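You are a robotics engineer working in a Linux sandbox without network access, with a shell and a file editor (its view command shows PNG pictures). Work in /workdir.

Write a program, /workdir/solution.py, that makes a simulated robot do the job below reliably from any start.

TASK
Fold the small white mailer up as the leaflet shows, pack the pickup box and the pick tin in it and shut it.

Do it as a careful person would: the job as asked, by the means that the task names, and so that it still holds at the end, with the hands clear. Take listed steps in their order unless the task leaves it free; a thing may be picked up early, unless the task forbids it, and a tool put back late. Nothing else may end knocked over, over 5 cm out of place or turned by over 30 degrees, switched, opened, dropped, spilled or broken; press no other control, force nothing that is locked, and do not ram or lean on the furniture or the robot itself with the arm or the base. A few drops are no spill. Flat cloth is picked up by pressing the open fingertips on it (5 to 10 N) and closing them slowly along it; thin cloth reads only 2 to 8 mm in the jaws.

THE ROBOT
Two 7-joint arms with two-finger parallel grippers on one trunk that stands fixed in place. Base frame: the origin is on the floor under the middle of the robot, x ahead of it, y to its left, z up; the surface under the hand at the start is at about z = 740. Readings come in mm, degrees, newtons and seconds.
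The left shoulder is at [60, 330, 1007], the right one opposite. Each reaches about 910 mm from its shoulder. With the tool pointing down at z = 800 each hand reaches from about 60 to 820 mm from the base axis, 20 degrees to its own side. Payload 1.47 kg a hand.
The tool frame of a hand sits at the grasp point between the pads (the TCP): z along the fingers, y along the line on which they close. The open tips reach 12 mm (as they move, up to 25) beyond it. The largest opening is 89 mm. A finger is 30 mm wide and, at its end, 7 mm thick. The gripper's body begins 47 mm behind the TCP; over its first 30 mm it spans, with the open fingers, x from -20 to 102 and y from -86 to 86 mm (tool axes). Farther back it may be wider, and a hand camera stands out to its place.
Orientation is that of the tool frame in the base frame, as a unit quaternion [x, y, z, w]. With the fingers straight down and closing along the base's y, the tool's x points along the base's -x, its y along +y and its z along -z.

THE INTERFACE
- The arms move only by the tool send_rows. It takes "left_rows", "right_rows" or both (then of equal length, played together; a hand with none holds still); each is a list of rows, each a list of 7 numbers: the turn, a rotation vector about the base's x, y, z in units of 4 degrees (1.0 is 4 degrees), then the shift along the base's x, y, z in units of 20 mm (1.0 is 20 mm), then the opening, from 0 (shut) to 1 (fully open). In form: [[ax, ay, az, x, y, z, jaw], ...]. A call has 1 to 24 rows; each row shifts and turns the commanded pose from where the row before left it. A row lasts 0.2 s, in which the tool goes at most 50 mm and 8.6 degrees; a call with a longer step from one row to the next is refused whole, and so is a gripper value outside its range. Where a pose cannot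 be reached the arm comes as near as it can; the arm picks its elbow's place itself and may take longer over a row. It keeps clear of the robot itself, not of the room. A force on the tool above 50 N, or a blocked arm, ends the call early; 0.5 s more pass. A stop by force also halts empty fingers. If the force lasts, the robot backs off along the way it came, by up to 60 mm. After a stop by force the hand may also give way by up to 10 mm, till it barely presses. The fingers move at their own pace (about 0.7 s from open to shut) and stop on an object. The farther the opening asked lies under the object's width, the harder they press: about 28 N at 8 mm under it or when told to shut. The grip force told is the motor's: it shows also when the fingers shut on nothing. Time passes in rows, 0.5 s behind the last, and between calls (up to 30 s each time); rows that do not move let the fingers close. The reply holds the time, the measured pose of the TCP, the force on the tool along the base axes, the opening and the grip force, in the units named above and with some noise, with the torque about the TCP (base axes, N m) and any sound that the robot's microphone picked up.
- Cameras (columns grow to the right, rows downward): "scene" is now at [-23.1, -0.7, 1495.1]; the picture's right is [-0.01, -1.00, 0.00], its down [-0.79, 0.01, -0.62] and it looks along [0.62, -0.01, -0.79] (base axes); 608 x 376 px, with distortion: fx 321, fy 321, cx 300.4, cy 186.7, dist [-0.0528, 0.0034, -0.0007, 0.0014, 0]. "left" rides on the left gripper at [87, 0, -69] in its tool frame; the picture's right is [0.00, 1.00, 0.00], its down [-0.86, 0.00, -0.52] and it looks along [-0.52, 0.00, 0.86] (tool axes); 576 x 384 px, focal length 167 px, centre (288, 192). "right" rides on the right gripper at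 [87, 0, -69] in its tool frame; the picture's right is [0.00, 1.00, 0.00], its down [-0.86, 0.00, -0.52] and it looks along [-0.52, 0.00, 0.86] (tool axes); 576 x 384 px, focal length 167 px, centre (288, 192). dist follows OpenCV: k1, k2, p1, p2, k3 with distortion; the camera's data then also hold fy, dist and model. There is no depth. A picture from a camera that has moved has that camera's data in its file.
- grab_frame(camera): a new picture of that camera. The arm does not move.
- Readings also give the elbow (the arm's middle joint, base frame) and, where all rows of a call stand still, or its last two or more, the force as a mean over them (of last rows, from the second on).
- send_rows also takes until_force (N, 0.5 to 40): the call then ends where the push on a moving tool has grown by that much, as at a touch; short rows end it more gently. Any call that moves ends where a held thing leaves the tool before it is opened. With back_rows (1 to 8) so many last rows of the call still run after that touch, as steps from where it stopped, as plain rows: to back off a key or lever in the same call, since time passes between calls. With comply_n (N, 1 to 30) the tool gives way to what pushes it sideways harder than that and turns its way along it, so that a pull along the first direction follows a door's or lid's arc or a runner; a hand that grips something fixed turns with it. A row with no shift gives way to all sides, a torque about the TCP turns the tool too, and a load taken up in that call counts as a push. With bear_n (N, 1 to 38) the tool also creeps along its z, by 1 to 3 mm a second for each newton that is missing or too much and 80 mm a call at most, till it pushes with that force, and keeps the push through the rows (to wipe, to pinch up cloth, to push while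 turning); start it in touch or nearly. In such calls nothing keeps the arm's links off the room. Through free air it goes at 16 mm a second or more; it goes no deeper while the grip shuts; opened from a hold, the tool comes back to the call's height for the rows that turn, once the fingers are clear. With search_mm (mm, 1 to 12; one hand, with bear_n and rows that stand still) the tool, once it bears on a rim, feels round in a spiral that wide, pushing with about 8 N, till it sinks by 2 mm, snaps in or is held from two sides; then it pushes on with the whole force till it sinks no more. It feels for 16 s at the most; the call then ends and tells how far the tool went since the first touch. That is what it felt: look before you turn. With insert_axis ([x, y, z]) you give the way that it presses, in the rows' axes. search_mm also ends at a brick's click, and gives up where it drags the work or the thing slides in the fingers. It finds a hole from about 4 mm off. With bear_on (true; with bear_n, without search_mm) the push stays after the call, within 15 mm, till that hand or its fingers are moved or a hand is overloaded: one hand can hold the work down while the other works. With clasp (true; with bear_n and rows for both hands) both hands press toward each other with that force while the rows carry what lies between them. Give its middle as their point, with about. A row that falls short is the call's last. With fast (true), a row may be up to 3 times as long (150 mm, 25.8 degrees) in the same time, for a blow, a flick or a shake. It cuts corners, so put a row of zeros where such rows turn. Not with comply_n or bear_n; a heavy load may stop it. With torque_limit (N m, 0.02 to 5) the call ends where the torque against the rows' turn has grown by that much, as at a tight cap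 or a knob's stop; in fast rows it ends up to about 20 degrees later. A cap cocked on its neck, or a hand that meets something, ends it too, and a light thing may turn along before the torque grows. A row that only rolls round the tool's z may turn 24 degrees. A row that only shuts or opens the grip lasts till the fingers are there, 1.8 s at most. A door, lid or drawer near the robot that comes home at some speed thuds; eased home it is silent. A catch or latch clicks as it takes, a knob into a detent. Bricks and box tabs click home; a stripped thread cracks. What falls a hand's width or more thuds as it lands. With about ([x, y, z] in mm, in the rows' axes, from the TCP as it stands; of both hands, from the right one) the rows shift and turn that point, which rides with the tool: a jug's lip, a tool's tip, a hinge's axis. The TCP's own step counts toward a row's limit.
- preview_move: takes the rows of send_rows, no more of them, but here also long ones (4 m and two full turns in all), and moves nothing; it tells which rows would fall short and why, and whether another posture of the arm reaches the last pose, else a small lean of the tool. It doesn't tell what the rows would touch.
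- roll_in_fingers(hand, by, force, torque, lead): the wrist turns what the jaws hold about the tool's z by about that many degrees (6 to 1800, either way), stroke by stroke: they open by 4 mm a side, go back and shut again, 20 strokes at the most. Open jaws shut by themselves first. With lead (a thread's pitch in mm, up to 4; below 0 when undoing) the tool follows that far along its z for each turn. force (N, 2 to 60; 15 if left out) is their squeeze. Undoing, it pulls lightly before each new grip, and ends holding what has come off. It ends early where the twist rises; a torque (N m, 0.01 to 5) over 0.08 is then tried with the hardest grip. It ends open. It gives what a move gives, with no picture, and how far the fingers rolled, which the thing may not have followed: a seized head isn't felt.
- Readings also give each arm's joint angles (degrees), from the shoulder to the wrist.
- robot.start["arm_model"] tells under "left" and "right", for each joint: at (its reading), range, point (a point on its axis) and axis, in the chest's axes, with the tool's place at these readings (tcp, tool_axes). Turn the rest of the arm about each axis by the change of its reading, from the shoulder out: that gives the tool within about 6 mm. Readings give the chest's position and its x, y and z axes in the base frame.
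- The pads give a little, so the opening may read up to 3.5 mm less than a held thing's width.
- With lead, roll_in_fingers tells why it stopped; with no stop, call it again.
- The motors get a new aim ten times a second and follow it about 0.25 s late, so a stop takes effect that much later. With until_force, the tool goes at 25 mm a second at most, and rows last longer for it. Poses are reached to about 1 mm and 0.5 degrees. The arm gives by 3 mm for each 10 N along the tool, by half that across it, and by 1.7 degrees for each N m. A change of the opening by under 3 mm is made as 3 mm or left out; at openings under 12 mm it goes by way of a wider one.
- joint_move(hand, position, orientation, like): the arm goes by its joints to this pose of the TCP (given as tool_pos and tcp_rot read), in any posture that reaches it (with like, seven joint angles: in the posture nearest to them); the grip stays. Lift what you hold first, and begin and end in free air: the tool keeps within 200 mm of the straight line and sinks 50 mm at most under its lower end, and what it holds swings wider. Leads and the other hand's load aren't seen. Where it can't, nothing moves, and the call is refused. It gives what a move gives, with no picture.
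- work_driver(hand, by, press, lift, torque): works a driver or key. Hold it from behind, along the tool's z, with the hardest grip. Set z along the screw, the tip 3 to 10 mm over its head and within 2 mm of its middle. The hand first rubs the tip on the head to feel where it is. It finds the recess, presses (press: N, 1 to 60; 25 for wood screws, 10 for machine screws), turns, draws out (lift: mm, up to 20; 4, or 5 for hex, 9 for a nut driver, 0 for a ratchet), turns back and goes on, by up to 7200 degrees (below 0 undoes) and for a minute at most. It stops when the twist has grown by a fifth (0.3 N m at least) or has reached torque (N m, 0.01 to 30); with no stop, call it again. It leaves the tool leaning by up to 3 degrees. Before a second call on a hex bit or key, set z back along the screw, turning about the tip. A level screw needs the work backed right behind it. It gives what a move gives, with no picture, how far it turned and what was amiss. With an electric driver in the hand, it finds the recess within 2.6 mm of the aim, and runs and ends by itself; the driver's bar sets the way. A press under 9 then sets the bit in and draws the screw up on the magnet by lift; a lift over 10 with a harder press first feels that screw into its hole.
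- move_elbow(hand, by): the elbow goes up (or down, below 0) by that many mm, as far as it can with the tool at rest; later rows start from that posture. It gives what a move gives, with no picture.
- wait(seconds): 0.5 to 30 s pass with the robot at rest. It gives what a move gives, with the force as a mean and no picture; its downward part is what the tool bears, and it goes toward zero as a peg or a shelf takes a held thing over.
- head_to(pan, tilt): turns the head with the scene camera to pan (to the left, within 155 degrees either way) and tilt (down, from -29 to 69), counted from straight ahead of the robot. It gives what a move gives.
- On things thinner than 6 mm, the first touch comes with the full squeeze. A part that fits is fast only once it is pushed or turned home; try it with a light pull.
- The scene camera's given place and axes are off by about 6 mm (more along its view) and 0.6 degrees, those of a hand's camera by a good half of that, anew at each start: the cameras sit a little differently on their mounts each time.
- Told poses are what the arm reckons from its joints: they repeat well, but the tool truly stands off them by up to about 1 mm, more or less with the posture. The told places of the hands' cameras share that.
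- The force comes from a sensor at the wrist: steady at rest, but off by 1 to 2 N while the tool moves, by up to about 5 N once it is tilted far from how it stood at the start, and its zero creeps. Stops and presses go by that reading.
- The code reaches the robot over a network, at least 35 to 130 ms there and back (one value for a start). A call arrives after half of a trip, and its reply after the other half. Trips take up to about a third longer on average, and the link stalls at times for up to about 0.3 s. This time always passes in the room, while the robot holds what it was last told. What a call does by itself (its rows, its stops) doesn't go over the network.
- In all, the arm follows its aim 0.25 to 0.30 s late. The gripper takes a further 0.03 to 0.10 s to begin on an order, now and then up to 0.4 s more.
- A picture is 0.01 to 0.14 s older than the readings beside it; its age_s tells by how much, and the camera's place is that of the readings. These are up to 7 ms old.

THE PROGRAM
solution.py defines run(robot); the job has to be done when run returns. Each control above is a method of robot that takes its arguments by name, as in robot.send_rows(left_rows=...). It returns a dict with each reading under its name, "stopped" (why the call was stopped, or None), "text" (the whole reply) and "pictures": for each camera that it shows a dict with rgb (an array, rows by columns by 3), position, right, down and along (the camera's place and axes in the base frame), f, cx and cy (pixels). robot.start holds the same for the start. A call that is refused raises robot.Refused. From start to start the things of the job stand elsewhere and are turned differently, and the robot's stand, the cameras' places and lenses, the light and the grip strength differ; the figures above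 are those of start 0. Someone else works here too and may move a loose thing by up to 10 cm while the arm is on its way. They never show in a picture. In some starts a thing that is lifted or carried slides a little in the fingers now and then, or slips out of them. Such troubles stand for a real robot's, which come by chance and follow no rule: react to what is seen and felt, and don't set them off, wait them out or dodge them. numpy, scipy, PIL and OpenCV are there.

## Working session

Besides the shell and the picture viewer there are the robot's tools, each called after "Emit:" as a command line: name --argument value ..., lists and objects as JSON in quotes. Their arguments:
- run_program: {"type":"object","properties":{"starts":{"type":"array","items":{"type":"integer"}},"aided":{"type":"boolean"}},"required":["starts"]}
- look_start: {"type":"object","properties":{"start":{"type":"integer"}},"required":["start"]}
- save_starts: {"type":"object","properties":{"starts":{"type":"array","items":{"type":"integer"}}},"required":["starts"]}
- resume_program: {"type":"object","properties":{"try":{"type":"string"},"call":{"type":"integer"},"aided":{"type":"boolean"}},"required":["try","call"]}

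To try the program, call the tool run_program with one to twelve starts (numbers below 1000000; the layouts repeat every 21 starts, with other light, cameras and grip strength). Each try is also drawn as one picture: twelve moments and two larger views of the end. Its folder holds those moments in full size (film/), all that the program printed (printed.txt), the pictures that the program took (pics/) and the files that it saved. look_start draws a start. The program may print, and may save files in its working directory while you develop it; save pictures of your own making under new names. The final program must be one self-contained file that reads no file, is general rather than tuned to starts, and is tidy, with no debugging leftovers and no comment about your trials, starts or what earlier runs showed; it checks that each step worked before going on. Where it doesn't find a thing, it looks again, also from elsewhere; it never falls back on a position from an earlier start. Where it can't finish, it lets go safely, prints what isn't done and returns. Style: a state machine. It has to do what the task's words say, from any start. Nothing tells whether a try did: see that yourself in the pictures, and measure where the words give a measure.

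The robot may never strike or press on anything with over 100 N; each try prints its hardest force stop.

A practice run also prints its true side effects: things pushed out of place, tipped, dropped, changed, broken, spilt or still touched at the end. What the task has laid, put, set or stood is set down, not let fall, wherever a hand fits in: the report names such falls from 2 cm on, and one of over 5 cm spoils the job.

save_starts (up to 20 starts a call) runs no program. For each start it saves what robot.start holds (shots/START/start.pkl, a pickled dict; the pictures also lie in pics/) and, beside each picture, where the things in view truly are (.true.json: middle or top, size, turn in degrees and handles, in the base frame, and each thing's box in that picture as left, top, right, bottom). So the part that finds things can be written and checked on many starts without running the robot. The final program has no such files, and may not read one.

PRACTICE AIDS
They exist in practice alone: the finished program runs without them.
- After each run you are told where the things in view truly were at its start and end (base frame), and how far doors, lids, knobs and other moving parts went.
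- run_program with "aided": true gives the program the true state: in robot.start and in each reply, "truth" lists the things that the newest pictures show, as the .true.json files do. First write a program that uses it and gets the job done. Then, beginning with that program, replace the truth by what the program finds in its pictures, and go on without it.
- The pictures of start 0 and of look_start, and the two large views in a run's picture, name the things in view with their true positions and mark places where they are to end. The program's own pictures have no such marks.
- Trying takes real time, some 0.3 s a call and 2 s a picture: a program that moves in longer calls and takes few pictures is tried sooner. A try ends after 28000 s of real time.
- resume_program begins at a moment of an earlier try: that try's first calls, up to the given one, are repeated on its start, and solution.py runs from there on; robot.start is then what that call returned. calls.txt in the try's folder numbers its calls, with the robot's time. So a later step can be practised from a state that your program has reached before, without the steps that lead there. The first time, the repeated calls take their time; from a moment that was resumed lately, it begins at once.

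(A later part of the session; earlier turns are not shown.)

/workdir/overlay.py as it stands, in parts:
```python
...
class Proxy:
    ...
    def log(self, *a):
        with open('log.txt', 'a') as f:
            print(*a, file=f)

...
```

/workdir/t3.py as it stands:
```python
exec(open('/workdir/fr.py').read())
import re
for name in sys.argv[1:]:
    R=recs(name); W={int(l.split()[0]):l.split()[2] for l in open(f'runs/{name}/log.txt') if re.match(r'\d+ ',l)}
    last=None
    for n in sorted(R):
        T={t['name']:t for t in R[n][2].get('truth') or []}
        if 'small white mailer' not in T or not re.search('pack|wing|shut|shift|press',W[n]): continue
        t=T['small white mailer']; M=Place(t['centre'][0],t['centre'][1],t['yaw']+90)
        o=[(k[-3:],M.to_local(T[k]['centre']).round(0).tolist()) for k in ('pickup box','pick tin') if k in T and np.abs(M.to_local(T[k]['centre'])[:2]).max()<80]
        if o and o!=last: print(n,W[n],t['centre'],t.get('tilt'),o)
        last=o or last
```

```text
truly, at the start (base frame, mm): small white mailer middle [603.0, -8.0, 741.0], turned -69.0 degrees; pickup box middle [653.0, 334.0, 749.0], turned -101.0 degrees; small white mailer inside top [606.0, -6.0, 743.0], turned -69.0 degrees; pick tin middle [602.0, -258.0, 748.0], turned -9.0 degrees; small white mailer left inner wall middle [537.0, 163.0, 741.0], turned to 0.0 degrees (shut 90.0, open 0.0); small white mailer left wall top middle [549.0, 133.0, 741.0], turned to 0.0 degrees (shut 90.0, open 0.0); small white mailer left front ear middle [487.0, 64.0, 741.0], turned to -0.0 degrees (shut 90.0, open 0.0); small white mailer left outer wall middle [561.0, 102.0, 741.0], turned to -0.0 degrees (shut 90.0, open 0.0); small white mailer right front ear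 middle [564.0, -139.0, 741.0], turned to -0.0 degrees (shut 90.0, open 0.0); small white mailer left back ear middle [641.0, 123.0, 741.0], turned to 0.0 degrees (shut 90.0, open 0.0); small white mailer front wall middle [525.0, -37.0, 741.0], turned to 0.0 degrees (shut 90.0, open 0.0); small white mailer right outer wall middle [645.0, -118.0, 741.0], turned to -0.0 degrees (shut 90.0, open 0.0); small white mailer right wall top middle [656.0, -149.0, 741.0], turned to 0.0 degrees (shut 90.0, open 0.0); small white mailer right inner wall middle [668.0, -179.0, 741.0], turned to 0.0 degrees (shut 90.0, open 0.0); small white mailer left lid wing middle [723.0, 143.0, 741.0], turned to 0.0 degrees (shut 90.0, open 0.0); small white mailer back wall middle [681.0, 22.0, 741.0], turned to -0.0 degrees (shut 90.0, open 0.0)
truly, at the end (base frame, mm): small white mailer right wall top middle [491.0, -73.0, 800.0], turned to 90.8 degrees (shut 90.0, open 0.0); small white mailer left wall top middle [493.0, 97.0, 800.0], turned to 93.2 degrees (shut 90.0, open 0.0); small white mailer right outer wall middle [491.0, -76.0, 771.0], turned to 89.5 degrees (shut 90.0, open 0.0); small white mailer left outer wall middle [493.0, 101.0, 771.0], turned to 89.5 degrees (shut 90.0, open 0.0); small white mailer left lid wing middle [494.0, 89.0, 777.0], turned to 89.6 degrees (shut 90.0, open 0.0); small white mailer right inner wall middle [491.0, -69.0, 771.0], turned to 88.5 degrees (shut 90.0, open 0.0); small white mailer left inner wall middle [493.0, 93.0, 771.0], turned to 86.1 degrees (shut 90.0, open 0.0); small white mailer lid middle [492.0, 12.0, 798.0], turned to 91.3 degrees (shut 90.0, open 0.0); small white mailer front wall middle [437.0, 13.0, 771.0],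 turned to 89.2 degrees (shut 90.0, open 0.0); small white mailer back wall middle [545.0, 11.0, 771.0], turned to 91.2 degrees (shut 90.0, open 0.0); lamp jewel middle [498.0, -130.0, 585.0], turned -90.0 degrees
truly, parts that move: small white mailer left inner wall turns from 90 (shut) to 0 (open) degrees: 0 at the start, 0 to 109.5 on the way, 86.1 at the end; small white mailer left wall top turns from 90 (shut) to 0 (open) degrees: 0 at the start, 0 to 99 on the way, 93.2 at the end; small white mailer left front ear turns from 90 (shut) to 0 (open) degrees: -0 at the start, -54.7 to 157.5 on the way, 89.5 at the end; small white mailer left outer wall turns from 90 (shut) to 0 (open) degrees: -0 at the start, -0 to 90.5 on the way, 89.5 at the end; small white mailer right front ear turns from 90 (shut) to 0 (open) degrees: -0 at the start, -54.7 to 153.2 on the way, 89.5 at the end; small white mailer left back ear turns from 90 (shut) to 0 (open) degrees: 0 at the start, -33.5 to 154.8 on the way, 89.5 at the end; small white mailer front wall turns from 90 (shut) to 0 (open) degrees: 0 at the start, -0.1 to 155 on the way, 89.2 at the end; small white mailer right outer wall turns from 90 (shut) to 0 (open) degrees: -0 at the start, -1.6 to 90.4 on the way, 89.5 at the end
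The mailer is folded, packed and shut.
end t 617.1 calls 327 ro=90 rbe=90 T=88 L=91 B=91 F=89 lbe=90 rfe=90 lfe=90 rt=91 li=86 lt=94 lo=90 rw=88 ri=88 lw=90

start 7: the program ran to its end; ended at 600 s after 302 calls; force stops 0; side effects: none; picture: runs/067_start7/film.png
truly, at the start (base frame, mm): small white mailer middle [574.0, -57.0, 741.0], turned -95.0 degrees; pickup box middle [635.0, 258.0, 749.0], turned -74.0 degrees; small white mailer inside top [578.0, -57.0, 743.0], turned -95.0 degrees; pick tin middle [640.0, -342.0, 748.0], turned 30.0 degrees; small white mailer right inner wall middle [558.0, -239.0, 741.0], turned to 0.0 degrees (shut 90.0, open 0.0); small white mailer right wall top middle [561.0, -207.0, 741.0], turned to 0.0 degrees (shut 90.0, open 0.0); small white mailer right outer wall middle [564.0, -174.0, 741.0], turned to -0.0 degrees (shut 90.0, open 0.0); small white mailer right back ear middle [646.0, -172.0, 741.0], turned to 0.0 degrees (shut 90.0, open 0.0); small white mailer left front ear middle [503.0, 59.0, 741.0], turned to -0.0 degrees (shut 90.0, open 0.0); small white mailer right front ear middle [483.0, -157.0, 741.0], turned to -0.0 degrees (shut 90.0, open 0.0); small white mailer right lid wing middle [731.0, -170.0, 741.0], turned to 0.0 degrees (shut 90.0, open 0.0); small white mailer left inner wall middle [591.0, 126.0, 741.0], turned to 0.0 degrees (shut 90.0, open 0.0); small white mailer left wall top middle [588.0, 94.0, 741.0], turned to 0.0 degrees (shut 90.0, open 0.0); small white mailer left outer wall middle [585.0, 61.0, 741.0], turned to -0.0 degrees (shut 90.0, open 0.0); small white mailer front wall middle [492.0, -49.0, 741.0], turned to 0.0 degrees (shut 90.0,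 open 0.0); small white mailer back wall middle [658.0, -64.0, 741.0], turned to -0.0 degrees (shut 90.0, open 0.0)
truly, at the end (base frame, mm): small white mailer middle [502.0, -1.0, 741.0], turned -94.0 degrees; pickup box middle [510.0, 11.0, 752.0], turned 176.0 degrees; small white mailer inside top [506.0, -1.0, 743.0], turned -94.0 degrees; pick tin middle [640.0, -342.0, 748.0], turned 30.0 degrees; small white mailer right lid wing middle [568.0, -105.0, 850.0], turned to -1.4 degrees (shut 90.0, open 0.0); small white mailer left lid wing middle [582.0, 92.0, 850.0], turned to 0.0 degrees (shut 90.0, open 0.0); small white mailer left wall top middle [509.0, 84.0, 800.0], turned to 90.7 degrees (shut 90.0, open 0.0); small white mailer right wall top middle [496.0, -86.0, 800.0], turned to 92.2 degrees (shut 90.0, open 0.0); small white mailer left front ear middle [478.0, 86.0, 770.0], turned to 89.5 degrees (shut 90.0, open 0.0); small white mailer left outer wall middle [509.0, 87.0, 771.0], turned to 89.5 degrees (shut 90.0, open 0.0); small white mailer right outer wall middle [496.0, -89.0, 771.0], turned to 89.5 degrees (shut 90.0, open 0.0); small white mailer left inner wall middle [508.0, 80.0, 771.0], turned to 88.6 degrees (shut 90.0, open 0.0); small white mailer right inner wall middle [496.0, -82.0, 771.0], turned to 87.1 degrees (shut 90.0, open 0.0); small white mailer tuck flap middle [600.0, -8.0, 924.0], turned to 0.5 degrees (shut 90.0, open 0.0); small white mailer left back ear middle [539.0, 82.0, 770.0], turned to 89.5 degrees (shut 90.0, open 0.0); small white mailer lid middle [574.0, -6.0, 850.0], turned to -18.9 degrees (shut 90.0, open 0.0)
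truly, parts that move: small white mailer right inner wall turns from 90 (shut) to 0 (open) degrees: 0 at the start, 0 to 109.8 on the way, 87.1 at the end; small white mailer right wall top turns from 90 (shut) to 0 (open) degrees: 0 at the start, 0 to 98.9 on the way, 92.2 at the end; small white mailer right outer wall turns from 90 (shut) to 0 (open) degrees: -0 at the start, -1.2 to 90.4 on the way, 89.5 at the end; small white mailer right back ear turns from 90 (shut) to 0 (open) degrees: 0 at the start, -38.8 to 153.2 on the way, 89.5 at the end; small white mailer left front ear turns from 90 (shut) to 0 (open) degrees: -0 at the start, -45.8 to 154.4 on the way, 89.5 at the end; small white mailer right front ear turns from 90 (shut) to 0 (open) degrees: -0 at the start, -45.8 to 153.8 on the way, 89.5 at the end; small white mailer right lid wing turns from 90 (shut) to 0 (open) degrees: 0 at the start, -1.5 to 0 on the way, -1.4 at the end; small white mailer left inner wall turns from 90 (shut) to 0 (open) degrees: 0 at the start, 0 to 109.4 on the way, 88.6 at the end
call 254 SHIFT_BOX: the finger came down on the pickup box
call 268 SHIFT_BOX: the finger came down on the pickup box
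call 282 SHIFT_BOX: the finger came down on the pickup box
call 296 SHIFT_BOX: the finger came down on the pickup box
Not done: SHIFT_BOX, PACK_TIN, WINGS, SHUT_LID, PRESS_LID
end t 600.3 calls 302 ro=90 rbe=90 T=0 L=-19 B=89 F=90 lbe=90 rfe=90 lfe=90 li=88 lt=91 lo=90 rw=-2 ri=87 rt=92

start 9: the program ran to its end; ended at 605 s after 315 calls; force stops 1, the hardest at 50 N; side effects: none; picture: runs/067_start9/film.png
truly, at the start (base frame, mm): small white mailer middle [599.0, -135.0, 741.0], turned -90.0 degrees; pickup box middle [603.0, 231.0, 749.0], turned -111.0 degrees; small white mailer inside top [603.0, -135.0, 743.0], turned -90.0 degrees; pick tin middle [622.0, -406.0, 748.0], turned 3.0 degrees; small white mailer right front ear middle [517.0, -244.0, 741.0], turned to -0.0 degrees (shut 90.0, open 0.0); small white mailer right wall top middle [599.0, -286.0, 741.0], turned to 0.0 degrees (shut 90.0, open 0.0); small white mailer right outer wall middle [599.0, -253.0, 741.0], turned to -0.0 degrees (shut 90.0, open 0.0); small white mailer right inner wall middle [599.0, -318.0, 741.0], turned to 0.0 degrees (shut 90.0, open 0.0); small white mailer front wall middle [516.0, -135.0, 741.0], turned to 0.0 degrees (shut 90.0, open 0.0); small white mailer left front ear middle [517.0, -26.0, 741.0], turned to -0.0 degrees (shut 90.0, open 0.0); small white mailer left inner wall middle [599.0, 48.0, 741.0], turned to 0.0 degrees (shut 90.0, open 0.0); small white mailer left wall top middle [599.0, 16.0, 741.0], turned to 0.0 degrees (shut 90.0, open 0.0); small white mailer left outer wall middle [599.0, -17.0, 741.0], turned to -0.0 degrees (shut 90.0, open 0.0); small white mailer right back ear middle [681.0, -243.0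, 741.0], turned to 0.0 degrees (shut 90.0, open 0.0); small white mailer left back ear middle [681.0, -26.0, 741.0], turned to 0.0 degrees (shut 90.0, open 0.0); small white mailer back wall middle [683.0, -135.0, 741.0], turned to -0.0 degrees (shut 90.0, open 0.0)
truly, at the end (base frame, mm): small white mailer right wall top middle [494.0, -75.0, 800.0], turned to 93.3 degrees (shut 90.0, open 0.0); small white mailer left wall top middle [496.0, 96.0, 800.0], turned to 92.2 degrees (shut 90.0, open 0.0); small white mailer right outer wall middle [494.0, -78.0, 771.0], turned to 89.5 degrees (shut 90.0, open 0.0); small white mailer left outer wall middle [496.0, 99.0, 771.0], turned to 89.5 degrees (shut 90.0, open 0.0); small white mailer left lid wing middle [497.0, 87.0, 777.0], turned to 90.1 degrees (shut 90.0, open 0.0); small white mailer left inner wall middle [496.0, 92.0, 771.0], turned to 87.1 degrees (shut 90.0, open 0.0); small white mailer lid middle [496.0, 10.0, 798.0], turned to 91.3 degrees (shut 90.0, open 0.0); small white mailer front wall middle [441.0, 11.0, 771.0], turned to 89.2 degrees (shut 90.0, open 0.0); lamp jewel middle [498.0, -280.0, 585.0], turned -90.0 degrees; fuse cap middle [498.0, -200.0, 587.0], turned -90.0 degrees; amplifier chassis middle [570.0, 405.0, 624.0], turned -90.0 degrees
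truly, parts that move: small white mailer right front ear turns from 90 (shut) to 0 (open) degrees: -0 at the start, -52.7 to 152.8 on the way, 89.5 at the end; small white mailer right wall top turns from 90 (shut) to 0 (open) degrees: 0 at the start, 0 to 99.1 on the way, 93.3 at the end; small white mailer right outer wall turns from 90 (shut) to 0 (open) degrees: -0 at the start, -1.4 to 90.4 on the way, 89.5 at the end; small white mailer right inner wall turns from 90 (shut) to 0 (open) degrees: 0 at the start, 0 to 109.4 on the way, 86 at the end; small white mailer front wall turns from 90 (shut) to 0 (open) degrees: 0 at the start, 0 to 154.5 on the way, 89.2 at the end; small white mailer left front ear turns from 90 (shut) to 0 (open) degrees: -0 at the start, -52.7 to 156 on the way, 89.5 at the end; small white mailer left inner wall turns from 90 (shut) to 0 (open) degrees: 0 at the start, 0 to 109.6 on the way, 87.1 at the end; small white mailer left wall top turns from 90 (shut) to 0 (open) degrees: 0 at the start, -0.1 to 99.1 on the way, 92.2 at the end
The mailer is folded, packed and shut.
end t 605.0 calls 315 rbe=90 ro=90 T=88 L=91 B=91 F=90 lbe=90 rfe=90 lfe=90 li=86 lt=93 lo=90 rw=88 ri=86 rt=94 lw=90

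start 10: the program ran to its end; ended at 622 s after 316 calls; force stops 0; side effects: none; picture: runs/067_start10/film.png
truly, at the start (base frame, mm): small white mailer middle [592.0, -48.0, 741.0], turned -119.0 degrees; pickup box middle [627.0, 282.0, 749.0], turned -71.0 degrees; small white mailer inside top [596.0, -50.0, 743.0], turned -119.0 degrees; pick tin middle [619.0, -276.0, 748.0], turned 34.0 degrees; small white mailer left front ear middle [573.0, 86.0, 741.0], turned to -0.0 degrees (shut 90.0, open 0.0); small white mailer front wall middle [519.0, -8.0, 741.0], turned to 0.0 degrees (shut 90.0, open 0.0); small white mailer left outer wall middle [649.0, 55.0, 741.0], turned to -0.0 degrees (shut 90.0, open 0.0); small white mailer left wall top middle [665.0, 84.0, 741.0], turned to 0.0 degrees (shut 90.0, open 0.0); small white mailer right front ear middle [468.0, -104.0, 741.0], turned to -0.0 degrees (shut 90.0, open 0.0); small white mailer left inner wall middle [681.0, 112.0, 741.0], turned to 0.0 degrees (shut 90.0, open 0.0); small white mailer right outer wall middle [535.0, -152.0, 741.0], turned to -0.0 degrees (shut 90.0, open 0.0); small white mailer left back ear middle [717.0, 7.0, 741.0], turned to 0.0 degrees (shut 90.0, open 0.0); preamp valve middle [498.0, 115.0, 608.0], turned -82.0 degrees; small white mailer back wall middle [666.0, -89.0, 741.0], turned to -0.0 degrees (shut 90.0, open 0.0); preamp valve middle [498.0, 195.0, 608.0], turned -102.0 degrees; small white mailer right wall top middle [519.0, -180.0, 741.0], turned to 0.0 degrees (shut 90.0, open 0.0)
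truly, at the end (base frame, mm): small white mailer right wall top middle [493.0, -75.0, 801.0], turned to 87.8 degrees (shut 90.0, open 0.0); small white mailer left wall top middle [495.0, 95.0, 800.0], turned to 93.1 degrees (shut 90.0, open 0.0); small white mailer right outer wall middle [493.0, -78.0, 771.0], turned to 89.5 degrees (shut 90.0, open 0.0); small white mailer left outer wall middle [495.0, 99.0, 771.0], turned to 89.5 degrees (shut 90.0, open 0.0); small white mailer right inner wall middle [493.0, -71.0, 772.0], turned to 91.5 degrees (shut 90.0, open 0.0); small white mailer left lid wing middle [496.0, 87.0, 777.0], turned to 90.4 degrees (shut 90.0, open 0.0); small white mailer left inner wall middle [495.0, 92.0, 771.0], turned to 86.2 degrees (shut 90.0, open 0.0); small white mailer lid middle [494.0, 10.0, 798.0], turned to 91.4 degrees (shut 90.0, open 0.0); small white mailer front wall middle [439.0, 11.0, 771.0], turned to 89.3 degrees (shut 90.0, open 0.0); small white mailer back wall middle [547.0, 10.0, 771.0], turned to 91.1 degrees (shut 90.0, open 0.0); preamp valve middle [498.0, 275.0, 608.0], turned -81.0 degrees; preamp valve middle [498.0, 195.0, 608.0], turned -102.0 degrees; lamp jewel middle [498.0, -180.0, 585.0], turned -90.0 degrees; preamp valve middle [498.0, 115.0, 608.0], turned -82.0 degrees
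truly, parts that move: small white mailer left front ear turns from 90 (shut) to 0 (open) degrees: -0 at the start, -49.6 to 158.6 on the way, 89.5 at the end; small white mailer front wall turns from 90 (shut) to 0 (open) degrees: 0 at the start, 0 to 153.5 on the way, 89.3 at the end; small white mailer left outer wall turns from 90 (shut) to 0 (open) degrees: -0 at the start, -0 to 90.5 on the way, 89.5 at the end; small white mailer left wall top turns from 90 (shut) to 0 (open) degrees: 0 at the start, 0 to 98.7 on the way, 93.1 at the end; small white mailer right front ear turns from 90 (shut) to 0 (open) degrees: -0 at the start, -49.6 to 154.9 on the way, 89.5 at the end; small white mailer left inner wall turns from 90 (shut) to 0 (open) degrees: 0 at the start, 0 to 110.2 on the way, 86.2 at the end; small white mailer right outer wall turns from 90 (shut) to 0 (open) degrees: -0 at the start, -1.5 to 90.4 on the way, 89.5 at the end; small white mailer left back ear turns from 90 (shut) to 0 (open) degrees: 0 at the start, -38.3 to 151.7 on the way, 89.5 at the end
The mailer is folded, packed and shut.
end t 621.7 calls 316 ro=90 rbe=90 T=88 L=91 B=91 F=90 lbe=90 rfe=90 lfe=90 li=86 lt=93 lo=90 rw=88 ri=92 rt=88 lw=90
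```

```bash
cd /workdir; python3 lg.py 067_start7 236 270 -v | cut -c1-210; for s in 0 12 13 16 17 18 19 20 5 9 10; do echo -n "$s: "; grep -E "shift_box:[0-9]+ +\|" runs/067_start$s/log.txt | sed -n 3p | cut -c1-200; done
```

```text
##### 067_start7
236 pack_box:1525>pack:1501  |L -0,-1,37 F-1,-0,-2 w41.9 # box@627,275,782,-78,0
237 pack_box:1525>pack:1506  |L -0,190,37 F-0,1,-2 w41.9 |R -0,-150,150 F-1,-0,-0 # box@508,184,783,-163,0
238 locate:957 right #
   fit ['right'] 49 497,-8,-4 share 0.73
   locate: err -0.9,-2.1,-0.2 before -0.5,1.0,0.4
239 pack_box:1525>pack:1509  |L -0,15,80 F-1,1,-2 w41.9 |R -0,-220,169 F-1,-0,-0 # box@496,7,825,176,0
240 pack:1510>lower:1154  |L 0,15,7 F-0,1,1 w41.9 # box@497,7,752,176,0
241 pack_box:1525>pack:1518  |L 10,15,10 F-0,0,-1 w41.9 # M@499,-6,-4,0 box@507,6,756,176,0
242 pack:1519>lower:1154  |L 11,15,7 F-1,1,1 w41.9 # M@500,-6,-4,0 box@507,6,752,176,0
243 pack:1520>release:1159  |L 10,16,44 F-0,1,-1 w49.9 #
244 pack:1521>lies_inside:1487  |L 0,0,130 F-0,0,-0 w88.8 #
245 locate:957 left #
   fit ['left'] 49 501,-5,-4 share 1.00
   locate: err 1.3,1.1,-0.2 before -2.9,-2.3,-0.2
246 pack:1521>lies_inside:1489  |L -1,150,150 F-0,1,-0 #
===== SHIFT_BOX after call 246 ro=90 rbe=90 L=-19 B=89 F=90 lbe=90 rfe=90 lfe=90 li=88 lt=91 lo=90 rw=-2 ri=87 rt=92
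247 shift_box:1530>park:1001  |L -1,270,250 F-1,1,-0 #
248 shift_box:1530>park:1003 joint_move |l -0,270,250 F-0,1,-0 #
249 shift_box:1531>park:1001  |R -0,-270,250 F-1,-0,-0 #
250 shift_box:1531>park:1003 joint_move |r -1,-270,250 F-1,-1,-0 #
251 shift_box:1532  |L 0,149,149 F-0,0,-1 #
252 locate:957 left #
   fit ['left'] 49 499,-4,-5 share 0.69
   locate: err -1.0,1.9,-0.8 before 1.3,1.1,-0.2
253 shift_box:1535  |L 4,103,13 F0,0,-1 w40.0 |R 4,-21,44 F-1,-1,-0 #
254 shift_box:1538  |R 4,-21,14 F-1,-1,0 # M@500,-5,-4,0 box@508,7,752,176,0 >> stopped in row 8 (right hand): touchne, as far along as the tool got
!!!!! SETBACK the finger came down on the pickup box
255 let_go:1019  |L 4,161,83 F0,0,-1 w52.0 #
256 let_go:1019  |R 3,-22,104 F-1,-0,-1 w12.0 # M@501,-2,-4,0 box@508,10,752,176,0
257 let_go:1019>park:1001  |L -0,271,249 F-0,0,-2 w52.0 #
258 let_go:1019>park:1003 joint_move |l -0,270,250 F-0,0,-0 w52.0 #
259 let_go:1019>park:1001  |R -1,-270,250 F-1,-1,-0 w12.0 #
260 let_go:1019>park:1003 joint_move |r 0,-270,250 F-1,-1,-0 w12.0 #
===== SHIFT_BOX after call 260 ro=90 rbe=90 L=-19 B=89 F=90 lbe=90 rfe=90 lfe=90 li=88 lt=91 lo=90 rw=-2 ri=87 rt=92
261 shift_box:1530>park:1001  |R 0,-270,250 F-1,-1,-0 w12.0 #
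262 shift_box:1530>park:1003 joint_move |r 0,-270,250 F-0,-0,-1 w12.0 #
263 shift_box:1531>park:1001  |L -0,270,249 F-0,1,-1 w52.0 #
264 shift_box:1531>park:1003 joint_move |l 0,270,249 F-0,1,-0 w52.0 #
265 shift_box:1532  |R -0,-149,150 F-1,-0,-0 #
266 locate:957 right #
   fit ['right'] 49 500,-2,-5 share 0.62
   locate: err -1.0,-0.3,-0.8 before -1.8,-2.1,-0.8
267 shift_box:1535  |L 3,22,44 F-0,1,-1 |R 4,-104,13 F-0,-0,-0 w40.0 #
268 shift_box:1538  |L 4,22,23 F-0,1,0 #  >> stopped in row 7 (left hand): touchne, as far along as the tool got
!!!!! SETBACK the finger came down on the pickup box
269 let_go:1019  |R 4,-159,84 F-0,-0,-0 w52.0 #
270 let_go:1019  |L 4,22,112 F-0,1,-1 w12.0 # M@501,-3,-4,0 box@508,9,752,176,0
271 528.8 let_go:1019>park:1001  |R 0.0,-269.9,249.9 F-0.4,-0.2,-0.3 w52.0 #
0: 248 467.2 shift_box:1538  |R 4.4,-21.9,8.9 F-0.0,0.9,0.5 w0.0 # 
12: 245 479.9 shift_box:1538  |R 3.8,-21.6,9.1 F0.0,0.0,0.0 w0.0 # 
13: 250 477.5 shift_box:1538  |R 4.2,-22.0,9.0 F0.3,-0.0,0.3 w0.0 # 
16: 255 481.3 shift_box:1538  |R 4.1,-22.1,8.9 F0.3,-0.0,0.0 w0.0 # 
17: 249 470.6 shift_box:1538  |R 4.0,-22.3,14.6 F0.3,-0.5,0.6 w0.0 # M@506,-9,741,-2,0 >> stopped in row 8 (right hand): the force on the tool changed by as much as was asked; the commanded pose now lies 
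18: 234 427.4 shift_box:1538  |R 4.1,-22.4,8.6 F0.3,-0.4,-0.4 w0.0 # 
19: 277 532.4 shift_box:1538  |R 4.4,-21.1,14.4 F0.5,0.2,1.0 w0.0 # M@513,-8,741,-3,0 box@519,5,752,177,0 >> stopped in row 8 (right hand): the force on the tool changed by as much as was asked; the comma
20: 251 495.5 shift_box:1538  |R 3.6,-22.0,8.1 F0.1,-0.0,0.1 w0.0 # 
5: 255 480.6 shift_box:1538  |R 4.0,-22.3,8.8 F-0.1,-0.3,-0.1 w0.0 # 
9: 246 468.5 shift_box:1538  |R 3.8,-22.1,9.0 F0.1,0.3,0.3 w0.0 # 
10: 248 485.5 shift_box:1538  |R 4.5,-21.5,8.8 F0.0,-0.3,-0.1 w0.0 # 
```

```bash
cd /workdir; cat > shares.py <<'E'
import sys,glob,re,collections,numpy as np
D=collections.defaultdict(list)
for d in sorted(sum([glob.glob(f'/workdir/runs/{r}*') for r in sys.argv[1:]],[])):
    L=open(d+'/log.txt').read().split('\n'); st=None; k=0; fits=[]
    for l in L:
        if l.startswith('====='): st=l.split()[1]; k=0; fits=[]
        m=re.match(r'\d+ [\d.]+ (\S+) (left|right|scene) #',l)
        if m: w=re.sub(r':\d+','',m[1]).split('>')[0]
        if l.startswith('   fit'): fits.append(float(l.split()[-1]))
        m=re.match(r'   locate: err (\S+) before (\S+) ?(.*)',l)
        if m:
            k+=1; D[st,min(k,5)].append((fits[0],max(fits),*(map(float,m[1].split(',')) if not m[3] else (0,0,0)),d.split('/')[-1])); fits=[]
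for k,v in D.items():
    a=np.array([x[:5] for x in v]); i=a[:,0].argmin(); j=np.hypot(a[:,2],a[:,3]).argmax()
    print('%-11s %d n=%2d share min %.2f (%s best %.2f) med %.2f  err mean %4.1f %4.1f max %.1f %.1f %.1f (%s)'%(*k,len(v),a[i,0],v[i][5],a[i,1],np.median(a[:,0]),a[:,2].mean(),a[:,3].mean(),*np.abs(a[:,2:]).max(0),v[j][5]))
E
python3 shares.py 066 067;  python3 lg.py 067_start19 226 270 | cut -c1-180; python3 held.py 067 | grep end | cut -c1-150
```

```text
TURN_BLANK  1 n=47 share min 0.92 (066_start11 best 0.92) med 0.98  err mean -0.2 -0.1 max 2.6 2.0 0.7 (067_start20)
TURN_BLANK  2 n=26 share min 0.73 (066_start11 best 0.73) med 0.93  err mean -0.1 -0.2 max 2.9 2.2 0.6 (066_start3)
TURN_BLANK  3 n=26 share min 0.20 (066_start11 best 0.85) med 0.91  err mean  0.1 -0.4 max 1.6 2.5 0.8 (066_start3)
LIFT_LID    1 n=24 share min 0.75 (066_start3 best 0.75) med 0.95  err mean -0.0 -0.1 max 2.1 2.2 0.9 (066_start5)
LIFT_LID    2 n=24 share min 0.66 (066_start3 best 0.66) med 0.96  err mean  0.5 -0.4 max 2.1 2.4 0.8 (066_start3)
LIFT_FRONT  1 n=24 share min 0.82 (067_start17 best 0.82) med 0.95  err mean -0.8 -0.6 max 2.1 3.3 1.2 (066_start3)
FRONT_WALL  1 n=24 share min 0.74 (067_start0 best 0.74) med 0.90  err mean -0.6 -2.9 max 2.0 9.5 1.0 (066_start3)
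FRONT_WALL  2 n=24 share min 0.76 (067_start5 best 0.76) med 0.98  err mean  0.1 -0.7 max 1.9 5.9 0.8 (067_start5)
SQUARE_UP   1 n=24 share min 0.72 (066_start2 best 0.72) med 0.87  err mean -0.5 -1.9 max 1.9 7.1 0.9 (066_start3)
RIGHT_EARS  1 n=24 share min 0.79 (067_start17 best 0.79) med 0.86  err mean  0.1 -0.1 max 1.7 2.2 0.7 (066_start5)
RIGHT_EARS  2 n=24 share min 0.74 (067_start16 best 0.74) med 0.85  err mean  0.1 -0.1 max 1.7 1.1 0.9 (066_start3)
RIGHT_EARS  3 n=24 share min 0.85 (067_start13 best 0.85) med 0.88  err mean  0.2 -0.1 max 1.7 1.2 0.8 (067_start20)
LEFT_EARS   1 n=24 share min 0.83 (067_start17 best 0.83) med 0.87  err mean  0.1 -0.0 max 2.0 1.6 0.8 (067_start5)
LEFT_EARS   2 n=24 share min 0.77 (067_start16 best 0.77) med 0.82  err mean -0.0 -0.0 max 2.0 2.1 0.6 (067_start5)
LEFT_EARS   3 n=24 share min 0.85 (066_start7 best 0.85) med 0.89  err mean  0.1 -0.1 max 1.9 1.5 0.8 (066_start5)
LEFT_WALL   1 n=26 share min 0.84 (067_start17 best 0.84) med 0.89  err mean  0.1 -0.1 max 1.6 1.3 0.9 (066_start5)
LEFT_WALL   2 n=26 share min 0.86 (067_start16 best 0.86) med 0.89  err mean  0.3  0.0 max 1.5 1.9 0.6 (066_start5)
LEFT_WALL   3 n=24 share min 0.88 (066_start1 best 0.88) med 0.88  err mean  0.3 -0.1 max 1.7 0.9 0.9 (066_start6)
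RIGHT_WALL  1 n=25 share min 0.69 (066_start7 best 0.69) med 0.76  err mean -0.4  0.4 max 6.7 2.9 3.0 (066_start7)
RIGHT_WALL  2 n=23 share min 0.85 (067_start17 best 0.85) med 0.88  err mean  0.2 -0.0 max 2.0 1.6 0.6 (066_start3)
PACK_BOX    1 n=22 share min 0.28 (067_start5 best 0.71) med 0.81  err mean  0.2 -0.4 max 1.8 2.1 1.2 (066_start5)
PACK_BOX    2 n=22 share min 0.25 (066_start5 best 0.93) med 0.94  err mean  0.5  0.1 max 1.8 2.2 0.8 (066_start5)
PACK_TIN    1 n=20 share min 0.65 (067_start0 best 0.65) med 0.85  err mean  0.4  0.4 max 1.3 3.1 0.7 (067_start18)
PACK_TIN    2 n=19 share min 0.87 (067_start9 best 0.87) med 0.93  err mean  0.2 -0.1 max 1.7 1.1 0.9 (067_start16)
WINGS       1 n=19 share min 0.62 (066_start3 best 0.62) med 0.68  err mean -0.4  0.8 max 2.1 3.5 1.2 (066_start4)
SHUT_LID    1 n= 9 share min 0.36 (066_start11 best 0.50) med 0.57  err mean  0.0 -0.0 max 0.3 0.3 1.0 (066_start8)
LEFT_EARS   4 n= 2 share min 0.88 (066_start7 best 0.88) med 0.88  err mean  0.6  0.1 max 0.8 0.3 0.8 (067_start7)
SHIFT_BOX   1 n=19 share min 0.46 (067_start19 best 0.72) med 0.71  err mean  0.4  1.0 max 1.7 3.4 2.1 (067_start17)
SHIFT_BOX   2 n=10 share min 0.85 (067_start12 best 0.85) med 0.95  err mean  0.2  0.1 max 1.4 0.7 0.9 (067_start13)
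PRESS_LID   1 n=10 share min 0.48 (067_start5 best 0.64) med 0.58  err mean  0.1  0.0 max 0.7 0.6 0.5 (067_start17)
PRESS_LID   2 n=10 share min 0.47 (067_start5 best 0.64) med 0.57  err mean  0.1  0.1 max 0.5 1.0 0.4 (067_start18)
PACK_BOX    3 n= 1 share min 0.90 (067_start19 best 0.90) med 0.90  err mean -0.2 -0.7 max 0.2 0.7 0.5 (067_start19)
##### 067_start19
232 pack:1499>pick:1133  |L 0,-0,5 F0,-1,0 w41.9 # box@609,273,751,-76,0
233 pack_box:1525>pack:1501  |L 0,-0,37 F0,-1,-1 w41.9 # box@609,273,783,-76,0
234 pack_box:1525>pack:1506  |L 18,207,38 F-1,-1,0 w8.7 |R -0,-149,150 F0,-0,0 # box@554,222,749,-125,0 >> stopped in row 16 (left hand): the held thing left the tool
!!!!! SETBACK the thing slipped out of the fingers
===== PACK_BOX after call 240 ro=90 rbe=90 T=2 L=-22 B=89 F=90 lbe=90 rfe=90 lfe=90 lo=90 li=87 lt=93 ri=87 rt=92
   locate: err -0.3,-0.3,0.6 before -0.7,0.5,0.3
257 pack:1499>pick:1133  |L 0,-0,6 F0,-0,-0 w41.9 # box@554,221,751,-126,0
258 pack_box:1525>pack:1501  |L 1,0,38 F1,-1,-2 w41.9 # box@555,220,783,-126,0
259 pack_box:1525>pack:1506  |L -0,190,38 F-1,-0,-1 w41.9 |R -0,-150,150 F-0,-0,0 # box@511,182,783,-161,0
   locate: err 0.9,-1.6,-0.8 before -0.3,-0.3,0.6
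262 pack_box:1525>pack:1509  |L -1,14,80 F-0,-0,-1 w41.9 |R -0,-220,170 F1,0,0 # box@508,4,819,177,1
263 pack:1510>lower:1154  |L -1,15,14 F-0,-0,-1 w41.9 # M@506,-8,-2,0 box@508,5,753,177,1 >> stopped in row 15 (left hand): touchne, as far along as the tool got
264 pack_box:1525>pack:1518  |L 10,14,17 F-1,-1,-1 w41.9 # M@511,-8,-3,0 box@518,4,756,177,1
265 pack:1519>lower:1154  |L 10,15,14 F-0,-0,-0 w41.9 # M@512,-8,-3,0 box@518,4,753,177,1 >> stopped in row 3 (left hand): touchne, as far along as the tool got
266 pack:1520>release:1159  |L 9,15,52 F-1,-0,-0 w50.5 # box@518,4,752,177,0
   locate: err -0.2,-0.7,0.5 before -6.1,-1.9,0.2
===== SHIFT_BOX after call 269 ro=90 rbe=90 T=2 L=-22 B=89 F=90 lbe=90 rfe=90 lfe=90 lo=90 li=87 lt=93 ri=87 rt=92
271 517.9 shift_box:1530>park:1003 joint_move |l -0.1,270.4,249.7 F-0.7,-0.6,0.0 w0.0 #
     end {'pickup box': (305, 4.1, 53.1, 12.0, 0, 0), 'pick tin': (305, 6.2, -12.9, 11.0, '', 0)}
     end {'pickup box': (305, 1.1, 53.0, 12.0, 0, 0), 'pick tin': (305, 0.2, -14.0, 11.0, '', 0)}
     end {'pickup box': (302, -1.9, 52.0, 12.0, 1, 0), 'pick tin': (302, 3.3, -14.9, 11.0, '', 0)}
     end {'pickup box': (307, 3.0, 51.0, 12.0, -1, 0), 'pick tin': (307, 2.0, -15.0, 11.0, '', 0)}
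     end {'pickup box': (312, 3.1, 53.1, 12.0, 0, 0), 'pick tin': (312, 2.3, -16.0, 11.0, '', 0)}
     end {'pickup box': (341, 3.0, 52.0, 12.0, -1, 0), 'pick tin': (341, 3.0, -15.0, 11.0, '', 0)}
     end {'pickup box': (301, 3.0, 53.0, 12.0, -1, 0), 'pick tin': (301, 5.0, -13.0, 11.0, '', 0)}
     end {'pickup box': (312, 5.4, 12.3, 12.0, 0, 0)}
     end {'pickup box': (308, 3.0, 53.0, 12.0, -1, 0), 'pick tin': (308, 1.0, -14.0, 11.0, '', 0)}
     end {'pickup box': (312, 3.1, 50.1, 12.0, -1, 0), 'pick tin': (312, 3.3, -15.9, 11.0, '', 0)}
     end {'pickup box': (302, 7.1, 12.5, 12.0, 0, 0)}
     end {'pickup box': (303, 3.1, 53.1, 12.0, -1, 0), 'pick tin': (303, 3.3, -14.9, 11.0, '', 0)}
```

```bash
cd /workdir; cat vf.py; grep -n -B1 -A6 -E "share 0\.(2[0-9]|4[0-9])" runs/067_start5/log.txt runs/067_start19/log.txt | grep -E "fit|left #|right #|scene #" | cut -c1-140 | head -50
```

```text
"""vf.py RUN n n ... [t]: draw frames with the model at the true place (t: with true folds)"""
exec(open('/workdir/fr.py').read())
K={'F':'front','B':'back','L':'lid','T':'flap'}
for c,s in (('l',1),('r',-1)):
    K.update({c+'fe':('front ear',s),c+'be':('back ear',s),c+'w':('wing',s),c+'o':('outer',s),c+'t':('top',s),c+'i':('inner',s)})
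def tf(r): return {K[k]:v for k,v in r['A'].items()}
if __name__=='__main__':
    ims=[]; F=None
    for a in sys.argv[1:]:
        if a=='t': continue
        if a[0]=='0' and len(a)>=3: F=frames(a); continue
        r=F[int(a)]; v=view(r)
        ims.append(draw(v,mailer_faces(tf(r) if 't' in sys.argv else r['folds'],r['loose']),CARD_TINT,true(r),sc=1.6))
    grid(ims,2)
runs/067_start5/log.txt-295-238 444.2 locate:1794>locate:957 right # 
runs/067_start5/log.txt:296:   fit ['right'] 49 503.8,-5.2,-4.4 share 0.28
runs/067_start5/log.txt-297-239 444.2 locate:1794>locate:960 scene # box@513,180,782,-164,0
runs/067_start5/log.txt-298-   fit ['right', 'scene'] 49 503.6,-11.0,-4.2 share 0.71
runs/067_start5/log.txt-299-   fit ['right', 'scene'] 49 503.3,-10.6,-4.0 share 0.67
runs/067_start5/log.txt-390-312 599.3 locate:1794>locate:957 right # 
runs/067_start5/log.txt:391:   fit ['left', 'right'] 48 493.4,11.8,-0.9 share 0.48
runs/067_start5/log.txt-392-313 599.3 locate:1794>locate:960 scene # 
runs/067_start5/log.txt-393-   fit ['left', 'right', 'scene'] 48 493.2,11.3,-0.9 share 0.61
runs/067_start5/log.txt-394-   fit ['left', 'right', 'scene'] 48 493.3,11.4,-0.9 share 0.63
runs/067_start5/log.txt-395-   fit ['left', 'right', 'scene'] 48 493.1,11.4,-0.8 share 0.64
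runs/067_start5/log.txt-405-322 609.0 locate:1794>locate:957 right # 
runs/067_start5/log.txt:406:   fit ['left', 'right'] 48 493.2,12.2,-0.8 share 0.47
runs/067_start5/log.txt-407-323 609.0 locate:1794>locate:960 scene # 
runs/067_start5/log.txt-408-   fit ['left', 'right', 'scene'] 48 493.1,11.6,-0.8 share 0.61
runs/067_start5/log.txt-409-   fit ['left', 'right', 'scene'] 48 493.0,11.7,-0.9 share 0.63
runs/067_start5/log.txt-410-   fit ['left', 'right', 'scene'] 48 493.0,11.7,-0.7 share 0.64
runs/067_start19/log.txt-324-   fit ['right', 'scene'] 49 607.1,-60.7,39.4 share 0.07
runs/067_start19/log.txt:325:   fit ['right', 'scene'] 49 505.8,-9.6,-2.8 share 0.49
runs/067_start19/log.txt-361-289 558.7 locate:1794>locate:957 right # 
runs/067_start19/log.txt:362:   fit ['right'] 49 513.9,-6.5,-3.0 share 0.46
runs/067_start19/log.txt-363-290 558.7 locate:1794>locate:960 scene # 
runs/067_start19/log.txt-364-   fit ['right', 'scene'] 49 630.1,-60.9,2.3 share 0.07
runs/067_start19/log.txt-365-   fit ['right', 'scene'] 49 514.0,-6.4,-3.1 share 0.72
```

```bash
cd /workdir; grep -B4 "share 0.49" runs/067_start19/log.txt | cut -c1-120; python3 vf.py 067_start5 238 311 067_start19 260 289
```

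```text
260 495.0 locate:1794>locate:957 right # 
   fit ['right'] 49 505.5,-7.7,-2.4 share 0.35
261 495.0 locate:1794>locate:960 scene # 
   fit ['right', 'scene'] 49 607.1,-60.7,39.4 share 0.07
   fit ['right', 'scene'] 49 505.8,-9.6,-2.8 share 0.49
```

View /workdir/v/a.png

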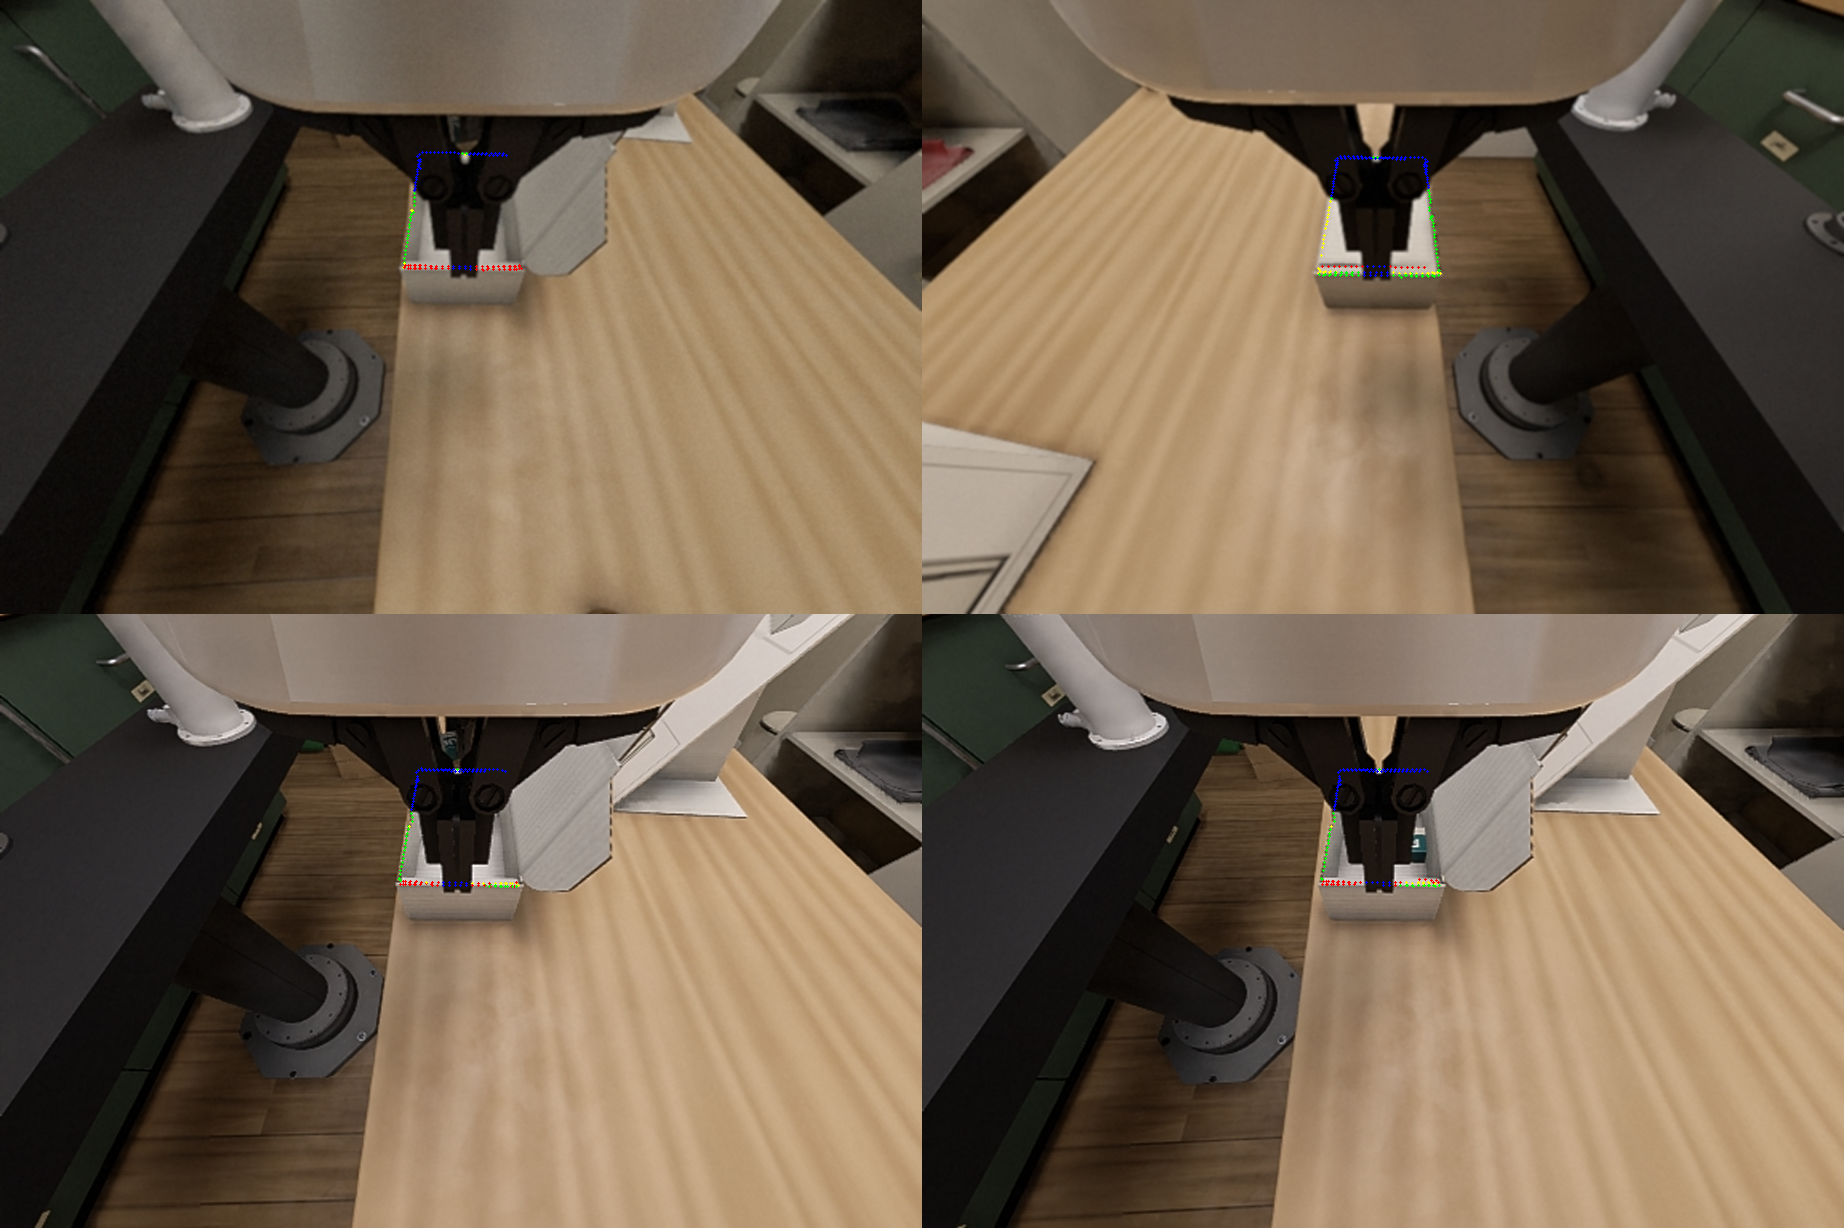

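```bash
cd /workdir; python3 t3.py 067_start13 | cut -c1-150; python3 t3.py 067_start12 | cut -c1-150 | sed -n '4,40p' | awk 'NR%2==1'
```

```text
235 pack_box:1525>pack:1509 [498.0, -3.0, 741.0] 0 [('box', [1.0, 14.0, 86.0])]
236 pack:1510>lower:1154 [498.0, -3.0, 741.0] 0 [('box', [2.0, 14.0, 13.0])]
237 pack_box:1525>pack:1518 [503.0, -4.0, 741.0] 0 [('box', [7.0, 15.0, 17.0])]
238 pack:1519>lower:1154 [503.0, -4.0, 741.0] 0 [('box', [7.0, 15.0, 13.0])]
239 pack:1520>release:1159 [503.0, -4.0, 741.0] 0 [('box', [6.0, 15.0, 12.0])]
251 shift_box:1541 [503.0, -3.0, 741.0] 0 [('box', [6.0, 50.0, 12.0])]
269 pack_tin:1548>pack:1509 [503.0, -3.0, 741.0] 0 [('box', [6.0, 50.0, 12.0]), ('tin', [6.0, -15.0, 84.0])]
270 pack:1510>lower:1154 [503.0, -3.0, 741.0] 0 [('box', [6.0, 50.0, 12.0]), ('tin', [6.0, -14.0, 11.0])]
283 wings:1586 [503.0, -2.0, 741.0] 0 [('box', [5.0, 49.0, 12.0]), ('tin', [6.0, -15.0, 11.0])]
284 wings:1591 [484.0, 8.0, 742.0] 0 [('box', [5.0, 50.0, 13.0]), ('tin', [5.0, -14.0, 11.0])]
285 wings:1594>fold_wing:1559 [483.0, 13.0, 741.0] 0 [('box', [5.0, 49.0, 12.0]), ('tin', [5.0, -15.0, 11.0])]
286 wings:1594>fold_wing:1560 [482.0, 11.0, 742.0] 0 [('box', [5.0, 49.0, 13.0]), ('tin', [4.0, -15.0, 11.0])]
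287 wings:1595 [481.0, 12.0, 742.0] 0 [('box', [4.0, 49.0, 13.0]), ('tin', [4.0, -15.0, 11.0])]
288 wings:1596>fold_wing:1559 [480.0, 10.0, 742.0] 0 [('box', [5.0, 50.0, 13.0]), ('tin', [4.0, -14.0, 11.0])]
289 wings:1596>fold_wing:1560 [480.0, 11.0, 741.0] 0 [('box', [4.0, 50.0, 12.0]), ('tin', [3.0, -14.0, 11.0])]
290 wings:1597>leave_wing:1565 [480.0, 11.0, 742.0] 0 [('box', [4.0, 50.0, 13.0]), ('tin', [3.0, -14.0, 11.0])]
291 shut_lid:1617 [480.0, 12.0, 741.0] 0 [('box', [3.0, 49.0, 12.0]), ('tin', [2.0, -15.0, 11.0])]
292 shut_lid:1617 [480.0, 11.0, 741.0] 0 [('box', [3.0, 50.0, 12.0]), ('tin', [3.0, -14.0, 11.0])]
293 shut_lid:1620 [480.0, 11.0, 742.0] 0 [('box', [3.0, 50.0, 13.0]), ('tin', [2.0, -14.0, 11.0])]
294 shut_lid:1621 [481.0, 11.0, 742.0] 0 [('box', [2.0, 50.0, 12.0]), ('tin', [2.0, -14.0, 11.0])]
296 shut_lid:1627 [480.0, 11.0, 741.0] 0 [('box', [3.0, 50.0, 12.0]), ('tin', [3.0, -14.0, 11.0])]
297 shut_lid:1628 [483.0, 11.0, 741.0] 0 [('box', [3.0, 50.0, 12.0]), ('tin', [2.0, -14.0, 11.0])]
298 shut_lid:1631 [481.0, 11.0, 741.0] 0 [('box', [3.0, 51.0, 12.0]), ('tin', [2.0, -15.0, 11.0])]
233 pack:1519>lower:1154 [503.0, -29.0, 741.0] 0 [('box', [7.0, 14.0, 13.0])]
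246 shift_box:1541 [503.0, -29.0, 741.0] 0 [('box', [6.0, 51.0, 12.0])]
265 pack:1510>lower:1154 [503.0, -29.0, 741.0] 0 [('box', [6.0, 51.0, 12.0]), ('tin', [7.0, -15.0, 11.0])]
279 wings:1591 [481.0, 8.0, 742.0] 0 [('box', [2.0, 50.0, 13.0]), ('tin', [8.0, -15.0, 11.0])]
281 wings:1594>fold_wing:1560 [481.0, 10.0, 742.0] 0 [('box', [1.0, 50.0, 12.0]), ('tin', [6.0, -16.0, 11.0])]
283 wings:1596>fold_wing:1559 [481.0, 9.0, 742.0] 0 [('box', [1.0, 50.0, 13.0]), ('tin', [5.0, -15.0, 11.0])]
285 wings:1597>leave_wing:1565 [481.0, 11.0, 742.0] 0 [('box', [-1.0, 50.0, 13.0]), ('tin', [4.0, -16.0, 11.0])]
287 shut_lid:1617 [481.0, 10.0, 741.0] 0 [('box', [-1.0, 50.0, 12.0]), ('tin', [4.0, -15.0, 11.0])]
292 shut_lid:1628 [483.0, 10.0, 741.0] 0 [('box', [-2.0, 50.0, 12.0]), ('tin', [3.0, -16.0, 11.0])]
```

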